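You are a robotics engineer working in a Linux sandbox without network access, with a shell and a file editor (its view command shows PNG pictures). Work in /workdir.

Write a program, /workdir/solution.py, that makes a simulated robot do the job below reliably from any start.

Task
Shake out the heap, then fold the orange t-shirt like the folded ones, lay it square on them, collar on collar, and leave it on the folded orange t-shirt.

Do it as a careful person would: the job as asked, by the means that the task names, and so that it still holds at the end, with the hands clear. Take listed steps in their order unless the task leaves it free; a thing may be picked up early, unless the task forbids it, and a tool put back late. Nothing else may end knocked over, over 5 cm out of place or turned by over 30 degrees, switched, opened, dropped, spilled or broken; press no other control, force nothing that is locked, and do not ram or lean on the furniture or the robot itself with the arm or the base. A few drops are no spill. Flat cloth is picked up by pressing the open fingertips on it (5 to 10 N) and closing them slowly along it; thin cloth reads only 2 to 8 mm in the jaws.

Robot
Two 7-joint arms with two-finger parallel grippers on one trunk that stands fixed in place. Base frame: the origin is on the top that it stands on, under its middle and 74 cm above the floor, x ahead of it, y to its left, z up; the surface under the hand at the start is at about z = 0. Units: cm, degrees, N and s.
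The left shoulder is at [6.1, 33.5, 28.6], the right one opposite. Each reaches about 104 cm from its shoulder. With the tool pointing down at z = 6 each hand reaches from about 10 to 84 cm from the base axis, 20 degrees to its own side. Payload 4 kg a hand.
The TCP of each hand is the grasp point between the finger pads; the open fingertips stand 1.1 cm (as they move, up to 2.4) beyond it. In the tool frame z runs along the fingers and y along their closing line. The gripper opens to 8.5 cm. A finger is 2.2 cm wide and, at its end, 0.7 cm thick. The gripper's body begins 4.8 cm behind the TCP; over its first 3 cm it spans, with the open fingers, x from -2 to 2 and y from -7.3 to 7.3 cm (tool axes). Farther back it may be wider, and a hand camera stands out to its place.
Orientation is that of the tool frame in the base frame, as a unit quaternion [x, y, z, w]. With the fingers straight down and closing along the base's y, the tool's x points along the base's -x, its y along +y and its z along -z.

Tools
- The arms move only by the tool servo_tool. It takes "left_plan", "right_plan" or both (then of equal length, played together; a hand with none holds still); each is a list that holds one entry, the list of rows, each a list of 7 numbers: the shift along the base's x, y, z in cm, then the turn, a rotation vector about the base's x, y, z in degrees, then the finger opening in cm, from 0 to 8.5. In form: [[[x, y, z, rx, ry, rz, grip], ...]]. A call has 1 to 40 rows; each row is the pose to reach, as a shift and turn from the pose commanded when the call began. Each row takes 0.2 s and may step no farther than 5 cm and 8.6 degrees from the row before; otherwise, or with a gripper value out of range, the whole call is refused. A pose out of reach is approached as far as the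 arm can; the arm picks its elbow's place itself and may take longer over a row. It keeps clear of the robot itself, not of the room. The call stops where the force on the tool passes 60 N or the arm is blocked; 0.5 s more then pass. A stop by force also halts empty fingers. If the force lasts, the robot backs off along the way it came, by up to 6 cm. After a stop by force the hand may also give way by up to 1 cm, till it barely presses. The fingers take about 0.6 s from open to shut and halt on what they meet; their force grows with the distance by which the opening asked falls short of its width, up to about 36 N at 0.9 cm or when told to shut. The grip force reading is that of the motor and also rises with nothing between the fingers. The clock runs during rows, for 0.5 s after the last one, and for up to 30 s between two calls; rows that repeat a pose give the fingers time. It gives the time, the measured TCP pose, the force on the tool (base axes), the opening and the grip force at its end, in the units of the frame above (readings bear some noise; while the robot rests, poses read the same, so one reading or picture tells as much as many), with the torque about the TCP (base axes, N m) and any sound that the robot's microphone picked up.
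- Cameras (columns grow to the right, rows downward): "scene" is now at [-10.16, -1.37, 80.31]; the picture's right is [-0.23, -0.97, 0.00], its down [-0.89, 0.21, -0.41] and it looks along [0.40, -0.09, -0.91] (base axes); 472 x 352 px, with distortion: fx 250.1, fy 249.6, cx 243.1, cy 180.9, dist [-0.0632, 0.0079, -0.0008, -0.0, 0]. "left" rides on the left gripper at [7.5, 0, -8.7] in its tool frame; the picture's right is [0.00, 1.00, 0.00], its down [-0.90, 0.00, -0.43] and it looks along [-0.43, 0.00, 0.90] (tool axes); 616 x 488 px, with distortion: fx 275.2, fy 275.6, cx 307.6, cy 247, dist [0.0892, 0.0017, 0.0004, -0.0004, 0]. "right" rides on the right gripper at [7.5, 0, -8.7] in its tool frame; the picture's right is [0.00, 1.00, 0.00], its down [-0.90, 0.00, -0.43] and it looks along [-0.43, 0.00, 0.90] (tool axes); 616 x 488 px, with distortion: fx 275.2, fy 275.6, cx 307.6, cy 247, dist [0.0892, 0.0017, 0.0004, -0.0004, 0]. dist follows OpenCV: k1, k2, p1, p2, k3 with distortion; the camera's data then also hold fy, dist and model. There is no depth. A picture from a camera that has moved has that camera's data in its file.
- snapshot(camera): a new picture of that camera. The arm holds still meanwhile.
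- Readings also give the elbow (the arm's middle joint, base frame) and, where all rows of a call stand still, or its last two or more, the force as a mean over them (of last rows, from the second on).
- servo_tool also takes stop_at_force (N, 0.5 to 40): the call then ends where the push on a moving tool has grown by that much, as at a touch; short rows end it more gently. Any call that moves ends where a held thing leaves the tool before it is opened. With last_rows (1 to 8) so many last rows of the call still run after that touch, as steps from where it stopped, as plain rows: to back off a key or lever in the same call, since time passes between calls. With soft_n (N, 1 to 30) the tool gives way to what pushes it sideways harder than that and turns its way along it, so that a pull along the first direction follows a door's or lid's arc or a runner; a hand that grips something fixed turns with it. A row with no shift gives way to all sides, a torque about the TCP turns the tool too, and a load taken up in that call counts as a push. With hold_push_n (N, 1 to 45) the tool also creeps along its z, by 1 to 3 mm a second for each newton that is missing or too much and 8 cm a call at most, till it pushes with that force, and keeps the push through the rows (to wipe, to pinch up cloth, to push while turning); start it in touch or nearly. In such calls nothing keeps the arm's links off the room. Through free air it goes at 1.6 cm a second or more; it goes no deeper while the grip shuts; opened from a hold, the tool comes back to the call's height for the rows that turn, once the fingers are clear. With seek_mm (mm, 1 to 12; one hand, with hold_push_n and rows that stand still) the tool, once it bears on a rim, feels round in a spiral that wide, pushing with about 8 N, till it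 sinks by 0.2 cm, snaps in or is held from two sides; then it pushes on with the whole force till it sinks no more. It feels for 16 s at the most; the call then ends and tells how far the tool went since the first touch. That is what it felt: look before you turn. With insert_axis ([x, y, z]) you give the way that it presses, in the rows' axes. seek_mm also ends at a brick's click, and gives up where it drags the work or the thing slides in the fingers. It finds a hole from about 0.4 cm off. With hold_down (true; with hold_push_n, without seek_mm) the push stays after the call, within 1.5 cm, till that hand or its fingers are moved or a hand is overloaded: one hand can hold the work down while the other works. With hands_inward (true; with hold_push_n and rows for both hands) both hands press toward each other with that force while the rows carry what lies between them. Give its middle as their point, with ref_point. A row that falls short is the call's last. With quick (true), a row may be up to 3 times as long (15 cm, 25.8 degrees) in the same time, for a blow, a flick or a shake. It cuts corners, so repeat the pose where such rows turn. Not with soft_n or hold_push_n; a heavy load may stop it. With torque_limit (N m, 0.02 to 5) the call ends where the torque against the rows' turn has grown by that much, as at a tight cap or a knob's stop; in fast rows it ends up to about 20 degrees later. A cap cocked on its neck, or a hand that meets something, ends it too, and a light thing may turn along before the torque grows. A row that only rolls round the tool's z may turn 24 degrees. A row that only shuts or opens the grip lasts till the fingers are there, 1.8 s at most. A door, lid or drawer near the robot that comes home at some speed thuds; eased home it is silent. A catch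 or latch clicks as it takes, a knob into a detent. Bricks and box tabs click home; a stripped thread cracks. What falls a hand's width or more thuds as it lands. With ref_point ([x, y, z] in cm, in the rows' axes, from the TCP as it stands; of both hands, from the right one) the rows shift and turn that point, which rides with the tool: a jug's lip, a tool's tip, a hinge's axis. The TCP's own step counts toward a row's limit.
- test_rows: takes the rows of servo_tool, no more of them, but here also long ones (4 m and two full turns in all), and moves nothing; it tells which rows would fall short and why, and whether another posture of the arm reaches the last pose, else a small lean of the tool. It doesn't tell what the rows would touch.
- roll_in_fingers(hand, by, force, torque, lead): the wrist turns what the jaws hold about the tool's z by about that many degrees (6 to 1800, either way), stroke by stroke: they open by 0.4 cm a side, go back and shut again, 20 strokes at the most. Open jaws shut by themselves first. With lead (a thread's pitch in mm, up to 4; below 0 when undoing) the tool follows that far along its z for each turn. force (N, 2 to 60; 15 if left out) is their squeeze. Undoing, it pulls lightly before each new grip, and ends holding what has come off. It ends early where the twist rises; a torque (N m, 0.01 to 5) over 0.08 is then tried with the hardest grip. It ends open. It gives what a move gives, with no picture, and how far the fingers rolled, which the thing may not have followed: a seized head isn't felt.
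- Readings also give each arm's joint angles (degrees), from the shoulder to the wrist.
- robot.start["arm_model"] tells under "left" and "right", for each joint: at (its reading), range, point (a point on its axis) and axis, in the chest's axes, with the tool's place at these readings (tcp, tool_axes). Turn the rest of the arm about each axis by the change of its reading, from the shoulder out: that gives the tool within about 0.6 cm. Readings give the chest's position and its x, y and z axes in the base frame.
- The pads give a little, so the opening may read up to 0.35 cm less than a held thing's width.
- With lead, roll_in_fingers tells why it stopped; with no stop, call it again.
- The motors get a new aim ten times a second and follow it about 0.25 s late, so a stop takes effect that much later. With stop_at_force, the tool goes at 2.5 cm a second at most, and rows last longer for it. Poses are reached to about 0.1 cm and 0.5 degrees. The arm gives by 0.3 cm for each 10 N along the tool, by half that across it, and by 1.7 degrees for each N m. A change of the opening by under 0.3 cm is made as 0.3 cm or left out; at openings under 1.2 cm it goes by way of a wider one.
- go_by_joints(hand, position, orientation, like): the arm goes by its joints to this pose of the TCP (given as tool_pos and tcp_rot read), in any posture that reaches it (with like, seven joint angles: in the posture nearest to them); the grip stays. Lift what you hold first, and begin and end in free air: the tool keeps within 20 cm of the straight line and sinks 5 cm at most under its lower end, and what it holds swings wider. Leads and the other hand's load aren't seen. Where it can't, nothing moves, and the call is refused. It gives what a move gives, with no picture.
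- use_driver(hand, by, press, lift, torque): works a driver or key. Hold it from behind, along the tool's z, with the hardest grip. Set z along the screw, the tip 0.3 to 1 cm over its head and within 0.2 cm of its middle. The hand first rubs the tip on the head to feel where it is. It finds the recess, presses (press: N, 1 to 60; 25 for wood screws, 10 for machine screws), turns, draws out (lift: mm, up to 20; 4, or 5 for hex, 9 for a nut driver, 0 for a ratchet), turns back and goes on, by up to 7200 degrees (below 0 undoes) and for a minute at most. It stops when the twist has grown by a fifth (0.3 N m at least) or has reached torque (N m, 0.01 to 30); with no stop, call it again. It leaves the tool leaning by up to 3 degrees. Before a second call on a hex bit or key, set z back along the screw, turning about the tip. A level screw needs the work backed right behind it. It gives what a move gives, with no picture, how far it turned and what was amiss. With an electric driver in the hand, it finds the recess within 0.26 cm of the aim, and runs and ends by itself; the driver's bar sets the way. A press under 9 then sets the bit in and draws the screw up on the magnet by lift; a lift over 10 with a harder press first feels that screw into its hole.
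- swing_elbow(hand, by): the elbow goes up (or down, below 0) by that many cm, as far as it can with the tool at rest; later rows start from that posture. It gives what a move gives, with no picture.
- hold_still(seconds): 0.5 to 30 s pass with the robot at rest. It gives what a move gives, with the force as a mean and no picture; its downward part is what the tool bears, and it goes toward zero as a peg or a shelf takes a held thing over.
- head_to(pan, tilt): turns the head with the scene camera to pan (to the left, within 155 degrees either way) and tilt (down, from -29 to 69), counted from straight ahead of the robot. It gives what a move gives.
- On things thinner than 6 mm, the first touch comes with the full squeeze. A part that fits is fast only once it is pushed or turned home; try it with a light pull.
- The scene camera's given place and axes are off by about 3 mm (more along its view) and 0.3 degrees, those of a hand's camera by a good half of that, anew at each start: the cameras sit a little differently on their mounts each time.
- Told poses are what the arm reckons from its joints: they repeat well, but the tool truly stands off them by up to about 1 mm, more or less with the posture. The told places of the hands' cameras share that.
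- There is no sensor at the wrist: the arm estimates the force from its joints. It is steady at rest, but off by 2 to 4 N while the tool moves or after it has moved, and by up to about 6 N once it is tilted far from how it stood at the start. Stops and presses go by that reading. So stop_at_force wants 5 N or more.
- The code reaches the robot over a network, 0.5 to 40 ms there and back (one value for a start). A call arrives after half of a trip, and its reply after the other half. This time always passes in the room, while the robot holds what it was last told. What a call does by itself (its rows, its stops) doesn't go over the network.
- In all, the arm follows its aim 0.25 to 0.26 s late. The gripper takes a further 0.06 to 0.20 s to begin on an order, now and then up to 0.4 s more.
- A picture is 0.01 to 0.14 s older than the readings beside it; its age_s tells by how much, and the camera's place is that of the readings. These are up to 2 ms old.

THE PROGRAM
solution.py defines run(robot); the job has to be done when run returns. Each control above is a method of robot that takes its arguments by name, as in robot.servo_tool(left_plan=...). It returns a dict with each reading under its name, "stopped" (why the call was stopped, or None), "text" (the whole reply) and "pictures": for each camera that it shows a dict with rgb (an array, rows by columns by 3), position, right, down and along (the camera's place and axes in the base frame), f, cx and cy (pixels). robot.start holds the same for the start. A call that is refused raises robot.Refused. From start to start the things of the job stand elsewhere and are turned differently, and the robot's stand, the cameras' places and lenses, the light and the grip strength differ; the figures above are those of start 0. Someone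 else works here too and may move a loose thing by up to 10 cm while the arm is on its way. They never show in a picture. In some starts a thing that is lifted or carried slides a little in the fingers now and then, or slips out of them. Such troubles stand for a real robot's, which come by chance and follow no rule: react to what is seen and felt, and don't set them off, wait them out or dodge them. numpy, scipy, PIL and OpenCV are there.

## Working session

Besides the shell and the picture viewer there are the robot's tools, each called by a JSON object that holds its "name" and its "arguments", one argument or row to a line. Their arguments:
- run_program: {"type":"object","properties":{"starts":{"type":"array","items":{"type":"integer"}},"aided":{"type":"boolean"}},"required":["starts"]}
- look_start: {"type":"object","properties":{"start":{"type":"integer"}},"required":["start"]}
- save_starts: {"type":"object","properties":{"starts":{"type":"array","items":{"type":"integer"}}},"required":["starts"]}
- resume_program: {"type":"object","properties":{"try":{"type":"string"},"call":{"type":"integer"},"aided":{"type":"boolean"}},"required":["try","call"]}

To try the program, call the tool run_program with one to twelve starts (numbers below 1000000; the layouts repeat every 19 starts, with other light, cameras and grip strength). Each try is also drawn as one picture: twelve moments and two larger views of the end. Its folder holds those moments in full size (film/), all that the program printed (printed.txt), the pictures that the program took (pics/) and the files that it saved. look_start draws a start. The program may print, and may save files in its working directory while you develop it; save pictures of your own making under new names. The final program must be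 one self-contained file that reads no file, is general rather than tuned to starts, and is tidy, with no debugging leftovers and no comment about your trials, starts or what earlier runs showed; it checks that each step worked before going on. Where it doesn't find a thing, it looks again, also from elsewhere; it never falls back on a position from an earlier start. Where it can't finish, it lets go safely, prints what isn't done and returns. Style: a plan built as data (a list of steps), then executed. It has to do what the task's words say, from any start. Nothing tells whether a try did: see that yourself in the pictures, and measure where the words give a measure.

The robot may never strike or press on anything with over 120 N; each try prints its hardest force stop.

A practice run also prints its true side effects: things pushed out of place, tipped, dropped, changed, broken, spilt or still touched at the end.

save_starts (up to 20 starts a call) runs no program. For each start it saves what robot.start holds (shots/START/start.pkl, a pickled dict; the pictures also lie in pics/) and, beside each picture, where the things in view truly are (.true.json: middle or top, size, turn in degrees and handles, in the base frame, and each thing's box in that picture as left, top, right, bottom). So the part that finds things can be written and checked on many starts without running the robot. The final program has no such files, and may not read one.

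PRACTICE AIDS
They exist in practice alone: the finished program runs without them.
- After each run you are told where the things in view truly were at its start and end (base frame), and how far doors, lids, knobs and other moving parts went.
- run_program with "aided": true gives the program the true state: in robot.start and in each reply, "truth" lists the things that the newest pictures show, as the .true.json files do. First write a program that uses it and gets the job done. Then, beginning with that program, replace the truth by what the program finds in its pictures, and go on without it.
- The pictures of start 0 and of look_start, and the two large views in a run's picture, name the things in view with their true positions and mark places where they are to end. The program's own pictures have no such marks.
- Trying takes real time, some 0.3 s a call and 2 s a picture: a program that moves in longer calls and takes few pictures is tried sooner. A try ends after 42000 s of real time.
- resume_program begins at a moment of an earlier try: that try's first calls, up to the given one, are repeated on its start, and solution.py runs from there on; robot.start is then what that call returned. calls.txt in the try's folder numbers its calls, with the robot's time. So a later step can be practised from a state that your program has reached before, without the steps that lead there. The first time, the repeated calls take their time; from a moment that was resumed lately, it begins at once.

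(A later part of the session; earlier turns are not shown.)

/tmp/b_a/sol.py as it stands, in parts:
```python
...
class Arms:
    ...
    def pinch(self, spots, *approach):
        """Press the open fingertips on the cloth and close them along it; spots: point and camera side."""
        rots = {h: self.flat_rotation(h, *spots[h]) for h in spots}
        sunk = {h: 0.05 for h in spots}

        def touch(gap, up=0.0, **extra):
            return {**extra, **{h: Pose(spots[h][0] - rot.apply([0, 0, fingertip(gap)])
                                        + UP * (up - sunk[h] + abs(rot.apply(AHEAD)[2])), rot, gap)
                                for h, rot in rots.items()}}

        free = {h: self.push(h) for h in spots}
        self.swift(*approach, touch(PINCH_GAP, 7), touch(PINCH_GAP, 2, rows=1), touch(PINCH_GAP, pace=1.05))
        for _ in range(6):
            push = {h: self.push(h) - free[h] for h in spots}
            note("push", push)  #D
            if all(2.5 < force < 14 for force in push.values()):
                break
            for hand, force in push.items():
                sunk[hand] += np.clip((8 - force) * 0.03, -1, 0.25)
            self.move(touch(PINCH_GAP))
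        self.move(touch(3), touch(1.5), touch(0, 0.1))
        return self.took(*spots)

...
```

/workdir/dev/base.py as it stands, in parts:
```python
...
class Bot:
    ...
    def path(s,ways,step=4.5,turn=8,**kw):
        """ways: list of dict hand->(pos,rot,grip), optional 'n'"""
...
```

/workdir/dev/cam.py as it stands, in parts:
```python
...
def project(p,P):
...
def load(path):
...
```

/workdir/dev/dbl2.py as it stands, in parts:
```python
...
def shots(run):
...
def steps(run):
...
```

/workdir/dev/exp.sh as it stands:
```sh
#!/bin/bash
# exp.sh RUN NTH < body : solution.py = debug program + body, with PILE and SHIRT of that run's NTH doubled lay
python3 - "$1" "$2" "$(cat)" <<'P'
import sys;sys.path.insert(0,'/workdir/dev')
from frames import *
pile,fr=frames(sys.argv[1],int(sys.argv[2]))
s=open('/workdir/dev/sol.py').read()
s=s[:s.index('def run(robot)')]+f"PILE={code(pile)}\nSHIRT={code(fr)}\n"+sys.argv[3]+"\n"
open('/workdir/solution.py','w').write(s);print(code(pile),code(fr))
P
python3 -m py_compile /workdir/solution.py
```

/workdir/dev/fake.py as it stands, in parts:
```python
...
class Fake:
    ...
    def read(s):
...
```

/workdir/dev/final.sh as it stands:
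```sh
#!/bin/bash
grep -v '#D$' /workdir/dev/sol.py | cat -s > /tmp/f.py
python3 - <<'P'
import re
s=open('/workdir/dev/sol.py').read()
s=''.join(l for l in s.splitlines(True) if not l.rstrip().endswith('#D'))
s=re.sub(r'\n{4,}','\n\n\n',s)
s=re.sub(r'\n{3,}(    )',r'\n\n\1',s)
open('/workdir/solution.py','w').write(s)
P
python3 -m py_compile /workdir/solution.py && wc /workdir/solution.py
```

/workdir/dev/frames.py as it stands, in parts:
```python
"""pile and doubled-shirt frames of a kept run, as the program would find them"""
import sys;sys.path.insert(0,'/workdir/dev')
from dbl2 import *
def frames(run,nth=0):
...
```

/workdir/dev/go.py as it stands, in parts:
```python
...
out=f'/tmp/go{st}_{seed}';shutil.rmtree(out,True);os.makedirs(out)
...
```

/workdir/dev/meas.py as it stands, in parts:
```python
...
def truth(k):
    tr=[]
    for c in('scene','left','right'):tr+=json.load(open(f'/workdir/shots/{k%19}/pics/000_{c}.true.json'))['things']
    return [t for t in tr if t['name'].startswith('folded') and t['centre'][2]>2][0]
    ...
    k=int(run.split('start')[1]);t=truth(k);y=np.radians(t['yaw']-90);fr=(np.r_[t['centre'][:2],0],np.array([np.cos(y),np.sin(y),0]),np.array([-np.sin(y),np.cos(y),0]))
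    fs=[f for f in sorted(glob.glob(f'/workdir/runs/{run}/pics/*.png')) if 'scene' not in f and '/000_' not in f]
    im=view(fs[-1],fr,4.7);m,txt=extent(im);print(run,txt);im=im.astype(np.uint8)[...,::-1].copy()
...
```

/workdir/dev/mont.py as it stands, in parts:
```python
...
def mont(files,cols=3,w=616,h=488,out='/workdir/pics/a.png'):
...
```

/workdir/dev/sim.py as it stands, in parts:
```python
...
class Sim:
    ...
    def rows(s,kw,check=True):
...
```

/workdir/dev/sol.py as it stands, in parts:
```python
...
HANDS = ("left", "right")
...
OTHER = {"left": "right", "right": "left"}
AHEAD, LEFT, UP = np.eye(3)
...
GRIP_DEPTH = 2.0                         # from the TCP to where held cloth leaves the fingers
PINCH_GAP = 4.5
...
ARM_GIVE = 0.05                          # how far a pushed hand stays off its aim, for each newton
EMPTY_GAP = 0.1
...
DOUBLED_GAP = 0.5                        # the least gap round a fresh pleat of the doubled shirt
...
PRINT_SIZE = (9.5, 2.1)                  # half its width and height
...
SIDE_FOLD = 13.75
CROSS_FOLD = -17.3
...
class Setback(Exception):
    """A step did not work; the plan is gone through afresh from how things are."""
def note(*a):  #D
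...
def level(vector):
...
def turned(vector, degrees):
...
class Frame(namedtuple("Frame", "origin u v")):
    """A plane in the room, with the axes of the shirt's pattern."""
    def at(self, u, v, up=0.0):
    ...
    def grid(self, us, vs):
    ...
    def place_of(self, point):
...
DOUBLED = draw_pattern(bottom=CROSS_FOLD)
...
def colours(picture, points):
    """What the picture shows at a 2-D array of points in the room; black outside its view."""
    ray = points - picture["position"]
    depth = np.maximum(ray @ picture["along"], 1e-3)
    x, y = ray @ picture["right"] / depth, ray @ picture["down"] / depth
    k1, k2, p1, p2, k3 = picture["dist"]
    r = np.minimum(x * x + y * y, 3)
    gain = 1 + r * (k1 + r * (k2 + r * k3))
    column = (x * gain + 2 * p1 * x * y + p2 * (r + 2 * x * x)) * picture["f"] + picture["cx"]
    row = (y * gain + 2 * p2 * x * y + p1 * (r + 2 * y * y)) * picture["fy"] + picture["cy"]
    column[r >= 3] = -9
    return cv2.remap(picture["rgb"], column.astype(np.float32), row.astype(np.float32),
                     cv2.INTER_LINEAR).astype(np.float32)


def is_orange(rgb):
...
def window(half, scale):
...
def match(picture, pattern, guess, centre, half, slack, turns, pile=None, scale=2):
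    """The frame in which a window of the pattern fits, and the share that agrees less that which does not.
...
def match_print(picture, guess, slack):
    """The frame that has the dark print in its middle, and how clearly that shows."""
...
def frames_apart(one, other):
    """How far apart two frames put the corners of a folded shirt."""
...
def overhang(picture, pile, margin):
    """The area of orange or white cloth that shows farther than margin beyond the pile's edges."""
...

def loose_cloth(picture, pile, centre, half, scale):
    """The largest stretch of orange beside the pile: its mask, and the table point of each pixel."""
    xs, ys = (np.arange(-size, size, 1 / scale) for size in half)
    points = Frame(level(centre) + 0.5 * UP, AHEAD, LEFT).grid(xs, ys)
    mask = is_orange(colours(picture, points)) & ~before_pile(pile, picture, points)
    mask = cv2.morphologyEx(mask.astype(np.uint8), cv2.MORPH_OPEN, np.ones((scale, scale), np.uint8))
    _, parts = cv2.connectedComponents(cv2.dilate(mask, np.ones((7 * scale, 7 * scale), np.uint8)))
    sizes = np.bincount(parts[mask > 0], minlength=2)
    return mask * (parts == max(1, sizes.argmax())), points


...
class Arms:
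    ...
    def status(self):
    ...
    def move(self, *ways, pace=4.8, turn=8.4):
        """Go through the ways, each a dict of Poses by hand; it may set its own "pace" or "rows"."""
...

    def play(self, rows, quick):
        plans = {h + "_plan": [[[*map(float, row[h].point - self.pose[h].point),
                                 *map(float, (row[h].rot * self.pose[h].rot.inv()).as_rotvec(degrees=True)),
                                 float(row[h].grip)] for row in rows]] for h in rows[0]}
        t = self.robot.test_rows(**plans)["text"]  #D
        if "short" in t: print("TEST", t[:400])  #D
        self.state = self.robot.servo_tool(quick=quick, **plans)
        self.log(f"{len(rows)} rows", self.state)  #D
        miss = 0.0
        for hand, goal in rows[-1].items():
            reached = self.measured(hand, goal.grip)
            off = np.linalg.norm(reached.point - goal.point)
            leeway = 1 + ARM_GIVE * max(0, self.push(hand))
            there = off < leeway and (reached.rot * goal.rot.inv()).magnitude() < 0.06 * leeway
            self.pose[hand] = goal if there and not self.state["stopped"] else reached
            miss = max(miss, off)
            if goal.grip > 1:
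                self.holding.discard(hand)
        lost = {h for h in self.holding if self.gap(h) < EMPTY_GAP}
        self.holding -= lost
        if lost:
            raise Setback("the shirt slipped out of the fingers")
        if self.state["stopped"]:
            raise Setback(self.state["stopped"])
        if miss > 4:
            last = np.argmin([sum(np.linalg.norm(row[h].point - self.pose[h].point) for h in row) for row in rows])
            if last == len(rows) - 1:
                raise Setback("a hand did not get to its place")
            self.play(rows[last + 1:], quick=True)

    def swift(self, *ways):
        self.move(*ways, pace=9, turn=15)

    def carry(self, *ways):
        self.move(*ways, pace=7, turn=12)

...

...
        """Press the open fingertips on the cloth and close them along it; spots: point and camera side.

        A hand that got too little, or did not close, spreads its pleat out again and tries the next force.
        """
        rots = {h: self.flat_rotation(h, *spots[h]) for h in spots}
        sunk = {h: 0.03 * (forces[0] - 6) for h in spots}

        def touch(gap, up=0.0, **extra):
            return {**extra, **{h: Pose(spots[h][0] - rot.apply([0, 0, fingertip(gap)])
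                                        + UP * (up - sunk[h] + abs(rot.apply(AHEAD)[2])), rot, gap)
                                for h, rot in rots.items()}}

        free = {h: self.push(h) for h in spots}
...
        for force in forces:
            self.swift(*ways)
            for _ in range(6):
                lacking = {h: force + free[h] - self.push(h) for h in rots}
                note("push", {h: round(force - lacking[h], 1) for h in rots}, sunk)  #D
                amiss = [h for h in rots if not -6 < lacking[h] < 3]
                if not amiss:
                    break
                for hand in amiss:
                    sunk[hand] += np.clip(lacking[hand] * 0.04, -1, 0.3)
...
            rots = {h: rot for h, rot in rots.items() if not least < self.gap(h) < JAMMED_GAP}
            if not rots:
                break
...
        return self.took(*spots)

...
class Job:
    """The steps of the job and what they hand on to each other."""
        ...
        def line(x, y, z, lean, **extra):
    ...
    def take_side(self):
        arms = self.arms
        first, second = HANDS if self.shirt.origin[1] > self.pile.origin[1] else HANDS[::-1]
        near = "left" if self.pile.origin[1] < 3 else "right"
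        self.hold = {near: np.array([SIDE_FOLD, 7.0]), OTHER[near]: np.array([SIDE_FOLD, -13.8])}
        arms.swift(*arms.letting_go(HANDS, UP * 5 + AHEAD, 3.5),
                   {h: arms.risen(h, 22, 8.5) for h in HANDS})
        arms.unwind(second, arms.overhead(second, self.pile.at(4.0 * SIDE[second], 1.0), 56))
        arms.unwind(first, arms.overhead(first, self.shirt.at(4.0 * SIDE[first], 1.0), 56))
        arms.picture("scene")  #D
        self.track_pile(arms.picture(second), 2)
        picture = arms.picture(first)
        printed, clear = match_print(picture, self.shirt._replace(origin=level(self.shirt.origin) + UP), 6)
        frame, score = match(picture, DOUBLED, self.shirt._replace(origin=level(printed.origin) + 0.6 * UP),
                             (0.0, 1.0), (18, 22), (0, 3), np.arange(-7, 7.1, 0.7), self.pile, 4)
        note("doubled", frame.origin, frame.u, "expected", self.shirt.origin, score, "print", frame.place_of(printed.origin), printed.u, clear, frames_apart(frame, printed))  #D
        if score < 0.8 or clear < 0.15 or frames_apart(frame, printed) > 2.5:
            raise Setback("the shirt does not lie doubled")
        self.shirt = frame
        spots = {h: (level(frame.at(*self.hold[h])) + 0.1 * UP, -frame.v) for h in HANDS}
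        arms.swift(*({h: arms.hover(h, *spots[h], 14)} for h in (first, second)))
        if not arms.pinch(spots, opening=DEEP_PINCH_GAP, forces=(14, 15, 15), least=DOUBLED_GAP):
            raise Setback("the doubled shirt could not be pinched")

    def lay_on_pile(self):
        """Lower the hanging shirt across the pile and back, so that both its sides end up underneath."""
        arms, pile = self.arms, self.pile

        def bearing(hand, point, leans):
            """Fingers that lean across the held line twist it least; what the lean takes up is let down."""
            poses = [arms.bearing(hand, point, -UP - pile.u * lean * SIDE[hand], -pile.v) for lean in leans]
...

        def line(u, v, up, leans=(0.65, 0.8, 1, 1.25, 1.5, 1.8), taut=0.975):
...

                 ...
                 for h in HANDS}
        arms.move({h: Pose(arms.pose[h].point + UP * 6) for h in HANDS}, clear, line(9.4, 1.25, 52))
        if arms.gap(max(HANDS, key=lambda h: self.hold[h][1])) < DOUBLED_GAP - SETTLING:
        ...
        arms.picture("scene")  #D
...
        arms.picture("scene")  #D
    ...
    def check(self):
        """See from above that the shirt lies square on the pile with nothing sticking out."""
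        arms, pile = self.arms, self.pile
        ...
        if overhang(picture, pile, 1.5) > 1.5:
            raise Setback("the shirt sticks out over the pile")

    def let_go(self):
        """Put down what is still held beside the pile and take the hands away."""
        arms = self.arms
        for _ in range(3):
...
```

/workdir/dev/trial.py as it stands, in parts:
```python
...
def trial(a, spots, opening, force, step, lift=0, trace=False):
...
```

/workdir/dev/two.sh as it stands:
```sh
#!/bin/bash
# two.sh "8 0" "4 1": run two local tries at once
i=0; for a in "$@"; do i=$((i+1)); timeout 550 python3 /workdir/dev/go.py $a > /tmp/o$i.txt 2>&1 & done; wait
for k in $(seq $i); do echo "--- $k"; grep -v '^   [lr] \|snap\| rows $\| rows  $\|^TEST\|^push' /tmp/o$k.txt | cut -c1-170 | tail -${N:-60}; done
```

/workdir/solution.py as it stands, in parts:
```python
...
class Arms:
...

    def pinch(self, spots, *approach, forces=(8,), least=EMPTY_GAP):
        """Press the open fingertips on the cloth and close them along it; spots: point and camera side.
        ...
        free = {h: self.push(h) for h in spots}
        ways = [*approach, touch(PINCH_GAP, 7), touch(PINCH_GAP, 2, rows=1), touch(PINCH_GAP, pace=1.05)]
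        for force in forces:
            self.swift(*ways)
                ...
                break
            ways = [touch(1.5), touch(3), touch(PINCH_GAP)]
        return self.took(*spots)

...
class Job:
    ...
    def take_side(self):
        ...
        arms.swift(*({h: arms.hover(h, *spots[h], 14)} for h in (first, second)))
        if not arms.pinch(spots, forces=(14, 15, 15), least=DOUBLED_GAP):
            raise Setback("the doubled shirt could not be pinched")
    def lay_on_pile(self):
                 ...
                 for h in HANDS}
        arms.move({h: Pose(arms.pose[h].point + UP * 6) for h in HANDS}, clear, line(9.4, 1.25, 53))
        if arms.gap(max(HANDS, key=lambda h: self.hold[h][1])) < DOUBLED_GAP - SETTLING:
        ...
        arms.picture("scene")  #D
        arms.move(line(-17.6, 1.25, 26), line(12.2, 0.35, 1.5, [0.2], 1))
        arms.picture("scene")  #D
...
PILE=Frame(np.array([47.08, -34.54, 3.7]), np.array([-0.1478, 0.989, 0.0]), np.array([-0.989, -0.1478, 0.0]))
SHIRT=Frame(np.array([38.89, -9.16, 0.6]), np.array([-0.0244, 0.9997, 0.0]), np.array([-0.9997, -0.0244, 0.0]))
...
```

```bash
cd /workdir
python3 - <<'E'
s=open('dev/sol.py').read()
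def rep(a,b):
    global s
    assert s.count(a)==1,a
    s=s.replace(a,b)
rep("""    def pinch(self, spots, *approach, forces=(8,), least=EMPTY_GAP):""","""    def pinch(self, spots, *approach, opening=PINCH_GAP, forces=(8,), least=EMPTY_GAP):""")
rep("""        ways = [*approach, touch(PINCH_GAP, 7), touch(PINCH_GAP, 2, rows=1), touch(PINCH_GAP, pace=1.05)]
""","""        gaps = np.linspace(opening, 0, round(opening / 1.4) + 1)
        ways = [*approach, touch(opening, 7), touch(opening, 2, rows=1), touch(opening, pace=1.05)]
""")
rep("""                self.move(touch(PINCH_GAP))
            self.move(touch(3), touch(1.5), touch(0))
""","""                self.move(touch(opening))
            self.move(*map(touch, gaps[1:]))
""")
rep("""            ways = [touch(1.5), touch(3), touch(PINCH_GAP)]
""","""            ways = [touch(gap) for gap in gaps[-2::-1]]
""")
rep("""PINCH_GAP = 4.5
""","""PINCH_GAP = 4.5
DEEP_PINCH_GAP = 6.5                     # makes a pleat so high that all layers of the doubled shirt come up
""")
rep("arms.pinch(spots, forces=(14, 15, 15), least=DOUBLED_GAP)","arms.pinch(spots, opening=DEEP_PINCH_GAP, forces=(14, 15, 15), least=DOUBLED_GAP)")
rep("line(9.4, 1.25, 53))","line(9.4, 1.25, 52))")
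rep("arms.move(line(-17.6, 1.25, 26), line(12.2, 0.35, 1.5, [0.2], 1))","arms.move(line(-17.6, 1.25, 25), line(11.2, 0.35, 1.5, [0.2], 1))")
open('dev/sol.py','w').write(s)
E
cat > dev/side.py <<'E'
def prep(robot, near):
    job = Job(robot); a = job.arms
    a.pose = {h: a.pose[h]._replace(grip=4.5) for h in HANDS}
    job.pile, job.shirt = PILE, SHIRT
    job.hold = {near: np.array([SIDE_FOLD, 7.0]), OTHER[near]: np.array([SIDE_FOLD, -13.8])}
    return job, a
def spots_of(job):
    return {h: (level(SHIRT.at(*job.hold[h])) + 0.1 * UP, -SHIRT.v) for h in HANDS}
def finish(job):
    try:
        for step in (Job.lay_on_pile, Job.check):
            print("==", step.__name__, job.arms.status()); step(job)
    except Setback as e: print("SETBACK", e)
E
(cat dev/side.py; cat <<'E'
def run(robot):
    job, a = prep(robot, "left")
    a.pinch(spots_of(job), opening=DEEP_PINCH_GAP, forces=(14, 15, 15), least=DOUBLED_GAP)
    finish(job)
E
) | dev/exp.sh 024_start33 0
```

```text
Frame(np.array([47.08, -34.54, 3.7]), np.array([-0.1478, 0.989, 0.0]), np.array([-0.989, -0.1478, 0.0])) Frame(np.array([38.89, -9.16, 0.6]), np.array([-0.0244, 0.9997, 0.0]), np.array([-0.9997, -0.0244, 0.0]))
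```

{"name": "resume_program", "arguments": {
  "try": "024_start33",
  "call": 53
}}

```text
start 33: the program ran to its end; ended at 154 s after 22 calls; force stops 0; side effects: none; picture: runs/026_start33/film.png
truly, at the start (base frame, cm): pile top [46.3, -34.3, 3.5], turned 97.0 degrees; orange work t-shirt middle [28.1, 29.9, 4.4], its own corners (two of the hem, then the upper outer ends) [[26.7, 39.2, 0.4], [30.1, 28.9, 0.2], [14.8, 37.1, 1.2], [33.7, 37.1, 0.1]], the middle of its top edge [25.6, 18.6, 0.4], 12% lying open; folded orange t-shirt middle [46.7, -34.4, 2.9], turned 99.0 degrees; folded orange t-shirt middle [46.4, -35.7, 0.9], turned 96.0 degrees
truly, at the end (base frame, cm): pile top [46.3, -34.3, 3.5], turned 97.0 degrees; orange work t-shirt middle [47.5, -34.8, 5.2], its own corners (two of the hem, then the upper outer ends) [[33.6, -39.4, 4.1], [33.8, -33.6, 4.1], [44.7, -42.1, 4.9], [41.0, -29.9, 4.0]], the middle of its top edge [29.9, -37.2, 4.1], 27% lying open
[11s sim 126.2] 4 rows  
   l [31.6, 4.4, 2.1] F[-2.8, 1.5, 16.8] gap 6.68 q[36, 39, -16, 118, 24, 26, -73] 
   r [52.5, 4.9, 2.1] F[2.4, 0.0, 7.1] gap 6.56 q[33, 57, -12, 71, 12, 53, -46]
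push {'left': 15.2, 'right': 6.6} {'left': 0.24, 'right': 0.24}
[23s sim 126.9] 1 rows  
   l [31.6, 4.4, 2.1] F[-3.2, 1.3, 16.8] gap 6.68 q[36, 39, -16, 118, 24, 26, -73] 
   r [52.5, 4.9, 2.1] F[1.9, 0.2, 9.9] gap 6.6 q[33, 57, -12, 71, 13, 53, -46]
push {'left': 15.2, 'right': 9.4} {'left': 0.24, 'right': np.float64(0.536)}
[35s sim 127.6] 1 rows  
   l [31.6, 4.4, 2.1] F[-3.3, 1.7, 16.5] gap 6.68 q[36, 39, -16, 118, 24, 26, -73] 
   r [52.5, 4.9, 2.0] F[1.0, -0.4, 13.0] gap 6.64 q[33, 57, -12, 71, 13, 53, -46]
push {'left': 14.9, 'right': 12.5} {'left': 0.24, 'right': np.float64(0.72)}
[170s sim 134.8] 5 rows  
   l [31.7, 4.2, 2.8] F[-1.4, -1.3, 14.2] gap 0.68 q[36, 38, -17, 118, 24, 26, -72] 
   r [52.6, 5.0, 2.8] F[3.8, 1.4, 12.3] gap 0.76 q[33, 56, -12, 71, 12, 53, -46]
== lay_on_pile 135 s, jaws at 0.68 and 0.76 cm
[248s sim 139.4] 17 rows  
   l [37.5, -25.0, 56.7] F[-1.3, 3.6, -2.7] gap 0.64 q[35, 26, -36, 46, 2, 68, -71] 
   r [57.3, -24.7, 57.0] F[0.3, 1.3, 0.5] gap 0.72 q[-32, 22, -31, 50, -31, 93, 16]
[278s sim ] snap scene 
[341s sim 145.4] 16 rows  
   l [38.2, -24.3, 7.5] F[-0.1, -0.9, 4.7] gap 0.68 q[50, 54, -18, 70, 14, 47, -76] 
   r [58.9, -22.0, 7.6] F[0.3, -1.7, 4.2] gap 0.68 q[-1, 46, -12, 85, -3, 50, 4]
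[342s sim ] snap scene 
[400s sim 149.2] 5 rows  
   l [37.7, -21.2, 15.9] F[-1.7, 0.8, 0.4] gap 4.04 q[48, 45, -19, 71, 11, 55, -74] 
   r [58.4, -19.0, 16.4] F[0.8, -1.2, -0.1] gap 4.0 q[1, 39, -12, 79, -4, 62, -1]
== check 149 s, jaws at 4.04 and 4.00 cm
[402s sim 152.4] 8 rows  
   l [42.1, 41.9, 42.0] F[-0.2, 0.5, 0.7] gap 8.53 q[-3, -8, 15, 97, -5, 70, 1] 
   r [42.0, -42.1, 42.1] F[2.5, -0.5, -0.2] gap 8.53 q[-20, -7, 1, 96, -8, 70, 4]
[404s sim 154.3] joints  
   l [42.1, 41.9, 42.0] F[-0.3, 0.3, 0.9] gap 8.53 q[-3, -8, 15, 97, -5, 70, 1] 
   r [40.3, -34.6, 48.1] F[1.0, 2.2, 0.7] gap 8.53 q[-11, -2, -8, 78, -1, 94, 3]
[404s sim ] snap right 
[405s sim ] snap scene 
check [-0.49, 0.76] [-0.13, 0.99, 0.0] [-0.15, 0.99, 0.0] 0.31 1.27 [np.float64(0.0), np.float64(0.0), np.float64(0.0), np.float64(0.0)]
```

```bash
cd /workdir; cat > dev/fin.py <<'E'
"""python3 dev/fin.py RUN... : hang, lay and end of resumed S-lay runs"""
import sys,glob;sys.path.insert(0,'/workdir/dev')
import cv2,mont,numpy as np,cam,sol,json
def truth(k):
    tr=[]
    for c in('scene','left','right'):tr+=json.load(open(f'/workdir/shots/{k%19}/pics/000_{c}.true.json'))['things']
    return [t for t in tr if t['name'].startswith('folded') and t['centre'][2]>2][0]
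def crop(f,c,r):
    p=cam.load(f);u,v=cam.project(p,np.array([c]))[0];d=np.linalg.norm(c-p['position']);k=r/d*p['f']
    M=np.array([[220/k,0,220-u*220/k],[0,220/k,220-v*220/k]]);return cv2.warpAffine(p['rgb'][...,::-1],M,(440,440),flags=cv2.INTER_CUBIC)
ims=[]
for run in sys.argv[1:]:
    t=truth(int(run.split('start')[1]));c=np.array(t['centre'],float)
    fs=[f for f in sorted(glob.glob(f'/workdir/runs/{run}/pics/*.png')) if '/000_' not in f]
    sc=[f for f in fs if 'scene' in f];hs=[f for f in fs if 'scene' not in f]
    y=np.radians(t['yaw']-90);fr=sol.Frame(c*[1,1,0]+[0,0,5],np.array([-np.sin(y),np.cos(y),0]),-np.array([np.cos(y),np.sin(y),0]))
    top=sol.colours(cam.load(hs[-1]),fr.grid(np.arange(22,-22,-.1),np.arange(-22,22,.1))).astype(np.uint8)[...,::-1].copy()
    cv2.rectangle(top,(220-143,220-186),(220+143,220+186),(255,0,0),1);cv2.putText(top,run,(3,14),0,.5,(255,0,0),1)
    ims+=[crop(sc[-3],c+[0,8,28],32),crop(sc[-2],c,26),crop(sc[-1],c,24),top]
mont.mont(ims,4,440,440)
E
python3 dev/fin.py 026_start33
```

```text
(no output)
```

View /workdir/pics/a.png

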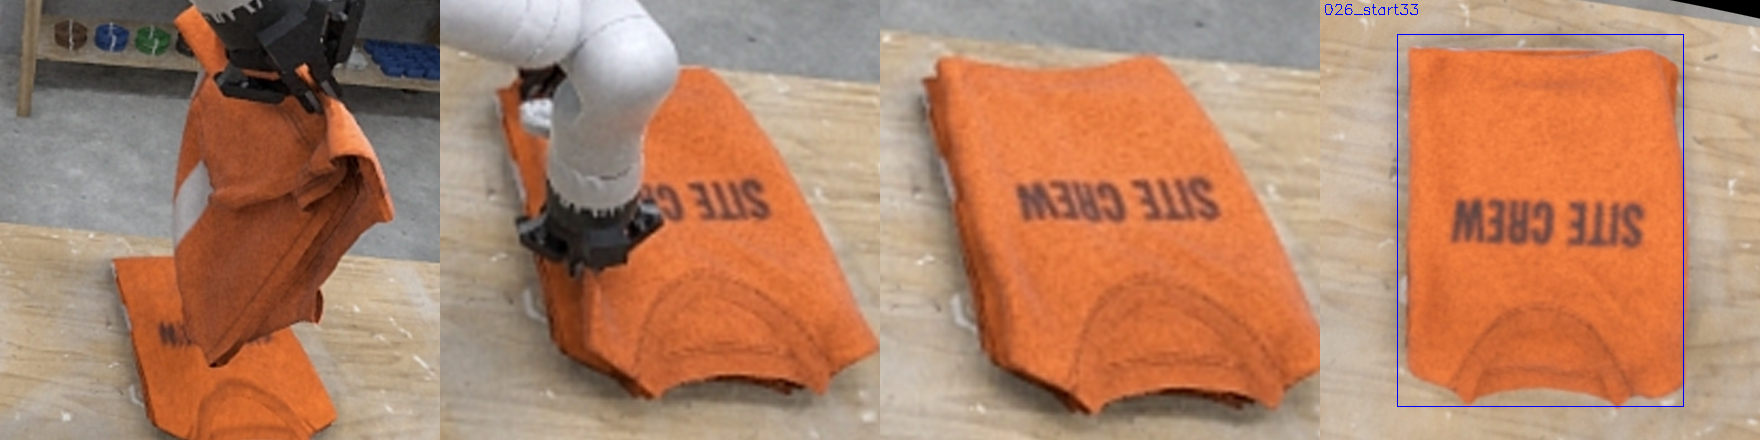

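```bash
cd /workdir; mkdir -p keep/026_start33; cp -r runs/026_start33/pics keep/026_start33/; cat > dev/t_wr.py <<'E'
import sys,glob;sys.path.insert(0,'/workdir/dev')
from dbl2 import *
def maps(p,pile):
    places=window((SIDE_FOLD+2,21),4)
    pts=pile.at(*np.moveaxis(places,-1,0),1.5)
    rgb=colours(p,pts);red=rgb[...,:2].sum(-1)
    printed,_=match_print(p,pile._replace(origin=pile.origin+1.5*UP),6)
    u,v=np.moveaxis(printed.place_of(pts),-1,0)
    ok=cv2.erode((is_orange(rgb)|((abs(u)<11)&(abs(v)<3.2))).astype(np.uint8),np.ones((5,5),np.uint8))
    ok=(ok>0)&~((abs(u)<11)&(abs(v)<3.2))
    w=ok.astype(np.float32)
    f,c=(cv2.GaussianBlur(red*w,(0,0),s)/(cv2.GaussianBlur(w,(0,0),s)+1e-4) for s in(1.6,8))
    d=np.where(ok,1-f/(c+1),0)
    return rgb,d
ims=[]
for run in sys.argv[1:]:
    fs=[f for f in sorted(glob.glob(f'/workdir/keep/{run}/pics/*.png')) if '/000_' not in f and 'scene' not in f]
    import json
    tr=sum((json.load(open(f'/workdir/shots/{int(run.split("start")[1])%19}/pics/000_{c}.true.json'))['things'] for c in('scene','left','right')),[])
    t=[t for t in tr if t['name'].startswith('folded') and t['centre'][2]>2][0]
    u=turned(LEFT,t['yaw']-90);pile=Frame(np.array([*t['centre'][:2],3.7]),u,turned(u,90));pile=pile._replace(origin=pile.at(0.,-.6))
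    for f in ([fs[0]] if len(fs)>3 and '-p' in run else [])+[fs[-1]]:
        rgb,d=maps(cam.load(f),pile)
        print(run,f[-14:],[(k,float((d>k).sum()/16)) for k in(.04,.06,.08,.1,.13)])
        ims+=[rgb.astype(np.uint8)[...,::-1].copy(),cv2.applyColorMap((np.clip(d/.15,0,1)*255).astype(np.uint8),cv2.COLORMAP_JET)]
mont.mont(ims,6,280,370)
E
python3 dev/t_wr.py 024_start24 024_start29 024_start33 024_start45 026_start33
```

```text
024_start24 /091_right.png [(0.04, 26.125), (0.06, 4.875), (0.08, 0.75), (0.1, 0.0), (0.13, 0.0)]
024_start29 /094_right.png [(0.04, 24.5625), (0.06, 8.5), (0.08, 4.375), (0.1, 1.5625), (0.13, 0.125)]
024_start33 /188_right.png [(0.04, 59.25), (0.06, 31.125), (0.08, 17.875), (0.1, 11.375), (0.13, 5.0)]
024_start45 /228_right.png [(0.04, 43.625), (0.06, 16.875), (0.08, 2.75), (0.1, 0.375), (0.13, 0.0)]
026_start33 /095_right.png [(0.04, 48.4375), (0.06, 16.125), (0.08, 5.125), (0.1, 1.5), (0.13, 0.0)]
```

View /workdir/pics/a.png

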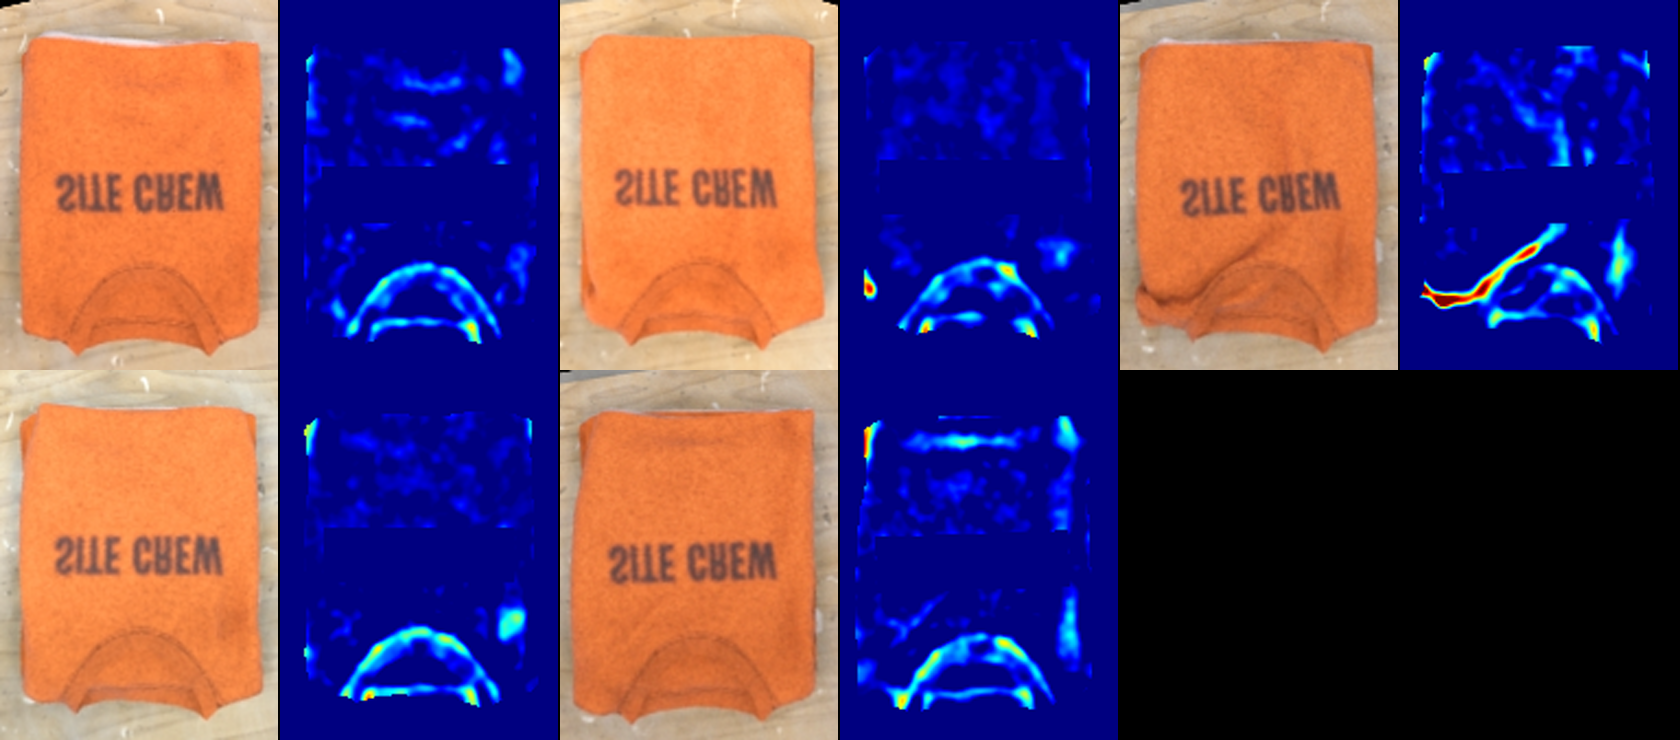

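```bash
cd /workdir; python3 - <<'E'
s=open('dev/sol.py').read()
def rep(a,b):
    global s
    assert s.count(a)==1,a
    s=s.replace(a,b)
rep('''def loose_cloth(picture, pile, centre, half, scale):''','''def creases(picture, shirt):
    """The area of sharp shadow on top of the folded shirt, but for its rim, its print and its collar."""
    u, v = np.moveaxis(window((SIDE_FOLD - 1.5, -CROSS_FOLD - 1.5), 4), -1, 0)
    rgb = colours(picture, shirt.at(u, v))
    printed = (abs(u) < PRINT_SIZE[0] + 2) & (abs(v) < PRINT_SIZE[1] + 1.3)
    plain = cv2.erode(is_orange(rgb).astype(np.uint8), np.ones((5, 5))) * ~printed * (np.hypot(u, v - 18) > 10.5)
    weight = plain.astype(np.float32)
    here, around = (cv2.GaussianBlur(rgb[..., :2].sum(-1) * weight, (0, 0), blur)
                    / (cv2.GaussianBlur(weight, (0, 0), blur) + 1e-4) for blur in (1.6, 8))
    return (plain * (here < 0.89 * around)).sum() / 16


def loose_cloth(picture, pile, centre, half, scale):''')
rep('''            raise Setback("the shirt sticks out over the pile")
''','''            raise Setback("the shirt sticks out over the pile")
        note("creases", creases(picture, printed))  #D
        if creases(picture, printed) > 2:
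            raise Setback("the shirt is creased")
''')
rep('''"""See from above that the shirt lies square on the pile with nothing sticking out."""''','''"""See from above that the shirt lies smooth and square on the pile with nothing sticking out."""''')
rep('''    def play(self, rows, quick):
''','''    def play(self, rows, quick, restarts=3):
        """Run the rows; go on from the nearest one if a hand lags, or if loose cloth fell off a finger."""
''')
rep('''        if self.state["stopped"]:
            raise Setback(self.state["stopped"])
        if miss > 4:
            last = np.argmin([sum(np.linalg.norm(row[h].point - self.pose[h].point) for h in row) for row in rows])
            if last == len(rows) - 1:
                raise Setback("a hand did not get to its place")
            self.play(rows[last + 1:], quick=True)
''','''        last = np.argmin([sum(np.linalg.norm(row[h].point - self.pose[h].point) for h in row) for row in rows])
        if self.state["stopped"]:
            if "left the tool" not in self.state["stopped"] or not restarts:
                raise Setback(self.state["stopped"])
            self.play(rows[last:], True, restarts - 1)
        elif miss > 4:
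            if last == len(rows) - 1:
                raise Setback("a hand did not get to its place")
            self.play(rows[last + 1:], True, restarts)
''')
open('dev/sol.py','w').write(s)
E
cat > dev/t_fin.py <<'E'
"""python3 dev/t_fin.py RUN... : the program's final check, on the kept last picture"""
import sys,glob,json;sys.path.insert(0,'/workdir/dev')
from dbl2 import *
for run in sys.argv[1:]:
    fs=[f for f in sorted(glob.glob(f'/workdir/keep/{run}/pics/*.png')) if '/000_' not in f and 'scene' not in f]
    tr=sum((json.load(open(f'/workdir/shots/{int(run.split("start")[1])%19}/pics/000_{c}.true.json'))['things'] for c in('scene','left','right')),[])
    t=[t for t in tr if t['name'].startswith('folded') and t['centre'][2]>2][0]
    u=turned(LEFT,t['yaw']-90);pile=Frame(np.array([*t['centre'][:2],3.7]),u,turned(u,90));pile=pile._replace(origin=pile.at(0.,-.4))
    p=cam.load(fs[-1]);pr,cl=match_print(p,pile._replace(origin=pile.origin+UP),6)
    print(run,'print',pile.place_of(pr.origin).round(1),'turn',round(float(np.degrees(np.arcsin(np.cross(pile.u,pr.u)[2]))),1),'apart',round(frames_apart(pile,pr),1),'over',overhang(p,pile,1.5),'creases',creases(p,pr))
E
python3 dev/t_fin.py 024_start24 024_start29 024_start33 024_start45 026_start33; N=3 dev/two.sh "14 0" "7 1" | cut -c1-100; grep -h "jaws at\|RESULT\|Error\|^check\|^creases" /tmp/o1.txt /tmp/o2.txt | cut -c1-150
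```

```text
024_start24 print [0.  0.7] turn -1.0 apart 1.0 over 0.0 creases 0.0
024_start29 print [-0.3  0.2] turn 0.0 apart 0.4 over 0.0 creases 0.4375
024_start33 print [0.1 1. ] turn -3.0 apart 2.0 over 0.0 creases 8.9375
024_start45 print [0. 0.] turn 0.0 apart 0.0 over 0.0 creases 0.0
026_start33 print [-0.7  0.8] turn -2.0 apart 1.8 over 0.0 creases 2.0625
--- 1
163.0 left grips 12 at [(12, -44), (12, -40), (12, 8), (16, -44), (16, -40), (16, 8)]
163.0 right grips 12 at [(12, -20), (12, -16), (12, -12), (16, -24), (16, -20), (16, -16), (16, -12)
166.0 left grips 13 at [(12, -44), (12, -40), (12, 8), (16, -44), (16, -40), (16, 8)]
--- 2
726 s, jaws at 0.65 and 0.65 cm: fold it onto the pile
737 s, jaws at 4.00 and 4.00 cm: check it
[549s sim 742.1] joints  
0 s, jaws at 8.50 and 8.50 cm: free the hands
14 s, jaws at 8.50 and 8.50 cm: find the pile
16 s, jaws at 8.50 and 8.50 cm: take the shirt by its edge
24 s, jaws at 0.65 and 8.50 cm: take it by both sleeves
114 s, jaws at 0.25 and 0.25 cm: shake it out
117 s, jaws at 0.25 and 0.25 cm: lay it open
122 s, jaws at 0.25 and 0.25 cm: take it by its middle
139 s, jaws at 0.25 and 0.25 cm: lay it down doubled
145 s, jaws at 0.25 and 0.25 cm: take it along one side
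167 s, jaws at 0.65 and 0.65 cm: fold it onto the pile
178 s, jaws at 4.00 and 4.00 cm: check it
check [-1.72, 0.59] [-0.11, 0.99, 0.0] [-0.16, 0.99, 0.0] 0.22 2.93 [np.float64(0.0), np.float64(0.0), np.float64(0.0), np.float64(0.0)]
creases 0.5
RESULT along -16.3..17.7 (+-18.2) across -15.1..12.7 (+-13.8) top 5.7 neck -15.0,-2.6,3.8 t 181 active 128
0 s, jaws at 8.50 and 8.50 cm: free the hands
15 s, jaws at 8.50 and 8.50 cm: find the pile
18 s, jaws at 8.50 and 8.50 cm: take the shirt by its edge
26 s, jaws at 0.65 and 8.50 cm: take it by both sleeves
146 s, jaws at 0.25 and 0.25 cm: could not take it by both sleeves: a hand did not get to its place
146 s, jaws at 0.25 and 0.25 cm: free the hands
162 s, jaws at 0.25 and 8.50 cm: find the pile
162 s, jaws at 0.25 and 8.50 cm: take the shirt by its edge
162 s, jaws at 0.25 and 8.50 cm: take it by both sleeves
287 s, jaws at 0.65 and 0.25 cm: shake it out
290 s, jaws at 0.65 and 0.25 cm: lay it open
296 s, jaws at 0.65 and 0.25 cm: take it by its middle
309 s, jaws at 0.25 and 0.25 cm: lay it down doubled
318 s, jaws at 0.25 and 0.25 cm: take it along one side
332 s, jaws at 8.50 and 8.50 cm: could not take it along one side: the shirt does not lie doubled
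332 s, jaws at 8.50 and 8.50 cm: free the hands
336 s, jaws at 8.50 and 8.50 cm: find the pile
336 s, jaws at 8.50 and 8.50 cm: take the shirt by its edge
342 s, jaws at 8.50 and 0.65 cm: take it by both sleeves
508 s, jaws at 8.50 and 0.25 cm: could not take it by both sleeves: the sleeves were not found
508 s, jaws at 8.50 and 0.25 cm: free the hands
516 s, jaws at 8.50 and 0.25 cm: find the pile
516 s, jaws at 8.50 and 0.25 cm: take the shirt by its edge
516 s, jaws at 8.50 and 0.25 cm: take it by both sleeves
570 s, jaws at 0.25 and 0.65 cm: shake it out
574 s, jaws at 0.25 and 0.65 cm: lay it open
580 s, jaws at 0.25 and 0.65 cm: take it by its middle
592 s, jaws at 0.25 and 0.25 cm: lay it down doubled
601 s, jaws at 0.25 and 0.25 cm: take it along one side
615 s, jaws at 8.50 and 8.50 cm: could not take it along one side: the shirt does not lie doubled
615 s, jaws at 8.50 and 8.50 cm: free the hands
619 s, jaws at 8.50 and 8.50 cm: find the pile
619 s, jaws at 8.50 and 8.50 cm: take the shirt by its edge
625 s, jaws at 8.50 and 0.65 cm: take it by both sleeves
672 s, jaws at 0.25 and 0.65 cm: shake it out
676 s, jaws at 0.25 and 0.65 cm: lay it open
682 s, jaws at 0.25 and 0.65 cm: take it by its middle
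693 s, jaws at 0.25 and 0.25 cm: lay it down doubled
702 s, jaws at 0.25 and 0.25 cm: take it along one side
726 s, jaws at 0.65 and 0.65 cm: fold it onto the pile
737 s, jaws at 4.00 and 4.00 cm: check it
```

```bash
cd /workdir; grep -h "^doubled" /tmp/o2.txt | cut -c1-200; python3 - <<'E'
import sys;sys.path.insert(0,'/workdir/dev')
from frames import *
for run,n in (('024_start24',1),('024_start29',1),('024_start33',2),('024_start45',3)):
    sh=shots(run);st=steps(run)
    for nth in range(n):
        pile,fr=frames(run,nth)
        k=[k for k,s in enumerate(st) if s[3]=='take it along one side'][nth]
        p=cam.load([f for tt,f in sh if st[k][0]<tt<st[k+1][0]+.6 and 'scene' not in f][1])
        pr,cl=match_print(p,Frame(level(fr.origin)+UP,LEFT,-AHEAD),6)
        f2,sc=match(p,DOUBLED,Frame(level(pr.origin)+.6*UP,LEFT,-AHEAD),(0.,1.),(18,22),(0,3),np.arange(-7,7.1,.7),pile,4)
        print(run,nth,round(sc,2),round(cl,2),round(frames_apart(f2,pr),1))
E
python3 - <<'E'
import re
s=open('/workdir/dev/sol.py').read()
s=s.replace("window((SIDE_FOLD - 1.5, -CROSS_FOLD - 1.5), 4)","window((SIDE_FOLD - 2.5, -CROSS_FOLD - 2.5), 4)")
open('/workdir/dev/sol.py','w').write(s)
E
python3 dev/t_fin.py 024_start24 024_start29 024_start33 024_start45 026_start33
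```

```text
doubled [39.99, -34.35, 0.6] [-0.09, 1.0, 0.0] expected [37.7, -33.28, 0.3] 0.75 print [-0.09, 0.25] [-0.03, 1.0, 0.0] 0.23 1.35
doubled [38.97, -34.2, 0.6] [-0.06, 1.0, 0.0] expected [37.7, -33.28, 0.3] 0.79 print [-0.06, 0.0] [-0.02, 1.0, 0.0] 0.23 1.01
doubled [39.46, -33.69, 0.6] [-0.05, 1.0, 0.0] expected [37.7, -33.28, 0.3] 0.82 print [-0.05, 0.25] [-0.02, 1.0, 0.0] 0.23 0.91
024_start24 0 0.96 0.3 0.7
024_start29 0 0.97 0.23 0.3
024_start33 0 0.97 0.32 0.4
024_start33 1 0.96 0.32 0.4
024_start45 0 0.9 0.3 0.8
024_start45 1 0.85 0.31 0.1
024_start45 2 0.86 0.31 0.1
024_start24 print [0.  0.7] turn -1.0 apart 1.0 over 0.0 creases 0.0
024_start29 print [-0.3  0.2] turn 0.0 apart 0.4 over 0.0 creases 0.0
024_start33 print [0.1 1. ] turn -3.0 apart 2.0 over 0.0 creases 7.625
024_start45 print [0. 0.] turn 0.0 apart 0.0 over 0.0 creases 0.0
026_start33 print [-0.7  0.8] turn -2.0 apart 1.8 over 0.0 creases 0.0
```

```bash
cd /workdir; python3 - <<'E'
import sys;sys.path.insert(0,'/workdir/dev')
from frames import *
for run,n in (('024_start24',1),('024_start29',1),('024_start33',2),('024_start45',3)):
    sh=shots(run);st=steps(run)
    for nth in range(n):
        pile,fr=frames(run,nth)
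        k=[k for k,s in enumerate(st) if s[3]=='take it along one side'][nth]
        p=cam.load([f for tt,f in sh if st[k][0]<tt<st[k+1][0]+.6 and 'scene' not in f][1])
        pr,cl=match_print(p,Frame(level(fr.origin)+UP,LEFT,-AHEAD),6)
        o=[]
        for c,h in(((0.,1.),(18,22)),((3.,1.),(15,22))):
            f2,sc=match(p,DOUBLED,Frame(level(pr.origin)+.6*UP,LEFT,-AHEAD),c,h,(0,3),np.arange(-7,7.1,.7),pile,4)
            o+=[round(sc,2),round(float(frames_apart(f2,pr)),1),f2.at(13.75,7.)[:2].round(1),f2.at(13.75,-13.8)[:2].round(1),'|']
        print(run,nth,*o)
E
grep -n "could not\|short" /tmp/o2.txt | head; grep -n "TEST" /tmp/o2.txt | head -5 | cut -c1-250
```

```text
024_start24 0 0.96 0.7 [32.7  1.7] [53.5  1.5] | 0.96 0.7 [32.6  1.7] [53.4  1.5] |
024_start29 0 0.97 0.3 [ 32.3 -17.7] [ 53.1 -18. ] | 0.97 0.0 [ 32.2 -17.8] [ 53.  -17.8] |
024_start33 0 0.97 0.4 [31.6  4.4] [52.3  4.9] | 0.97 0.4 [31.6  4.6] [52.4  4.6] |
024_start33 1 0.96 0.4 [31.8  4.1] [52.6  4.6] | 0.97 0.4 [32.   4.2] [52.8  4.4] |
024_start45 0 0.9 0.8 [ 31.6 -19.8] [ 52.4 -19.1] | 0.95 1.1 [ 31.8 -19.7] [ 52.6 -19.2] |
024_start45 1 0.85 0.1 [ 32.1 -21.4] [ 52.8 -20.7] | 0.97 0.1 [ 32.2 -21.4] [ 52.9 -20.7] |
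024_start45 2 0.86 0.1 [ 32.  -21.1] [ 52.8 -20.4] | 0.97 0.2 [ 31.9 -21.2] [ 52.7 -20.4] |
266:TEST would fall short {'right': [(7, 2.8, [175, -38, 87, 62, 89, 68, -44]), (8, 6.8, [175, -40, 91, 65, 92, 59, -46]), (9, 5.3, [175, -42, 84, 69, 92, 66, -43]), (10, 6.7, [175, -32, 98, 70, 73, 61, -40]), (11, 6.2, [175, -35, 89, 73, 76, 69, -40]), (12, 4.1, [175, -37, 83, 79, 75, 74, -39]), (13, 5.2, [175, -26, 98, 82, 58, 63, -36]), (14, 4.2, [175, -32, 88, 87, 64, 68, -41]), (15, 3.7, [175, -25, 97
270:146 s, jaws at 0.25 and 0.25 cm: could not take it by both sleeves: a hand did not get to its place
582:332 s, jaws at 8.50 and 8.50 cm: could not take it along one side: the shirt does not lie doubled
942:508 s, jaws at 8.50 and 0.25 cm: could not take it by both sleeves: the sleeves were not found
1128:615 s, jaws at 8.50 and 8.50 cm: could not take it along one side: the shirt does not lie doubled
266:TEST would fall short {'right': [(7, 2.8, [175, -38, 87, 62, 89, 68, -44]), (8, 6.8, [175, -40, 91, 65, 92, 59, -46]), (9, 5.3, [175, -42, 84, 69, 92, 66, -43]), (10, 6.7, [175, -32, 98, 70, 73, 61, -40]), (11, 6.2, [175, -35, 89, 73, 76, 69, -40
```

```bash
cd /workdir; python3 - <<'E'
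s=open('dev/sol.py').read()
a="(0.0, 1.0), (18, 22), (0, 3), np.arange(-7, 7.1, 0.7), self.pile, 4)"
assert s.count(a)==1
s=s.replace(a,"(3.0, 1.0), (15, 22), (0, 3), np.arange(-7, 7.1, 0.7), self.pile, 4)")
open('dev/sol.py','w').write(s)
E
cp dev/sol.py dev/old/sol_027.py; dev/final.sh; cp solution.py dev/old/final_027.py
```

```text
 1022  6444 52187 /workdir/solution.py
```

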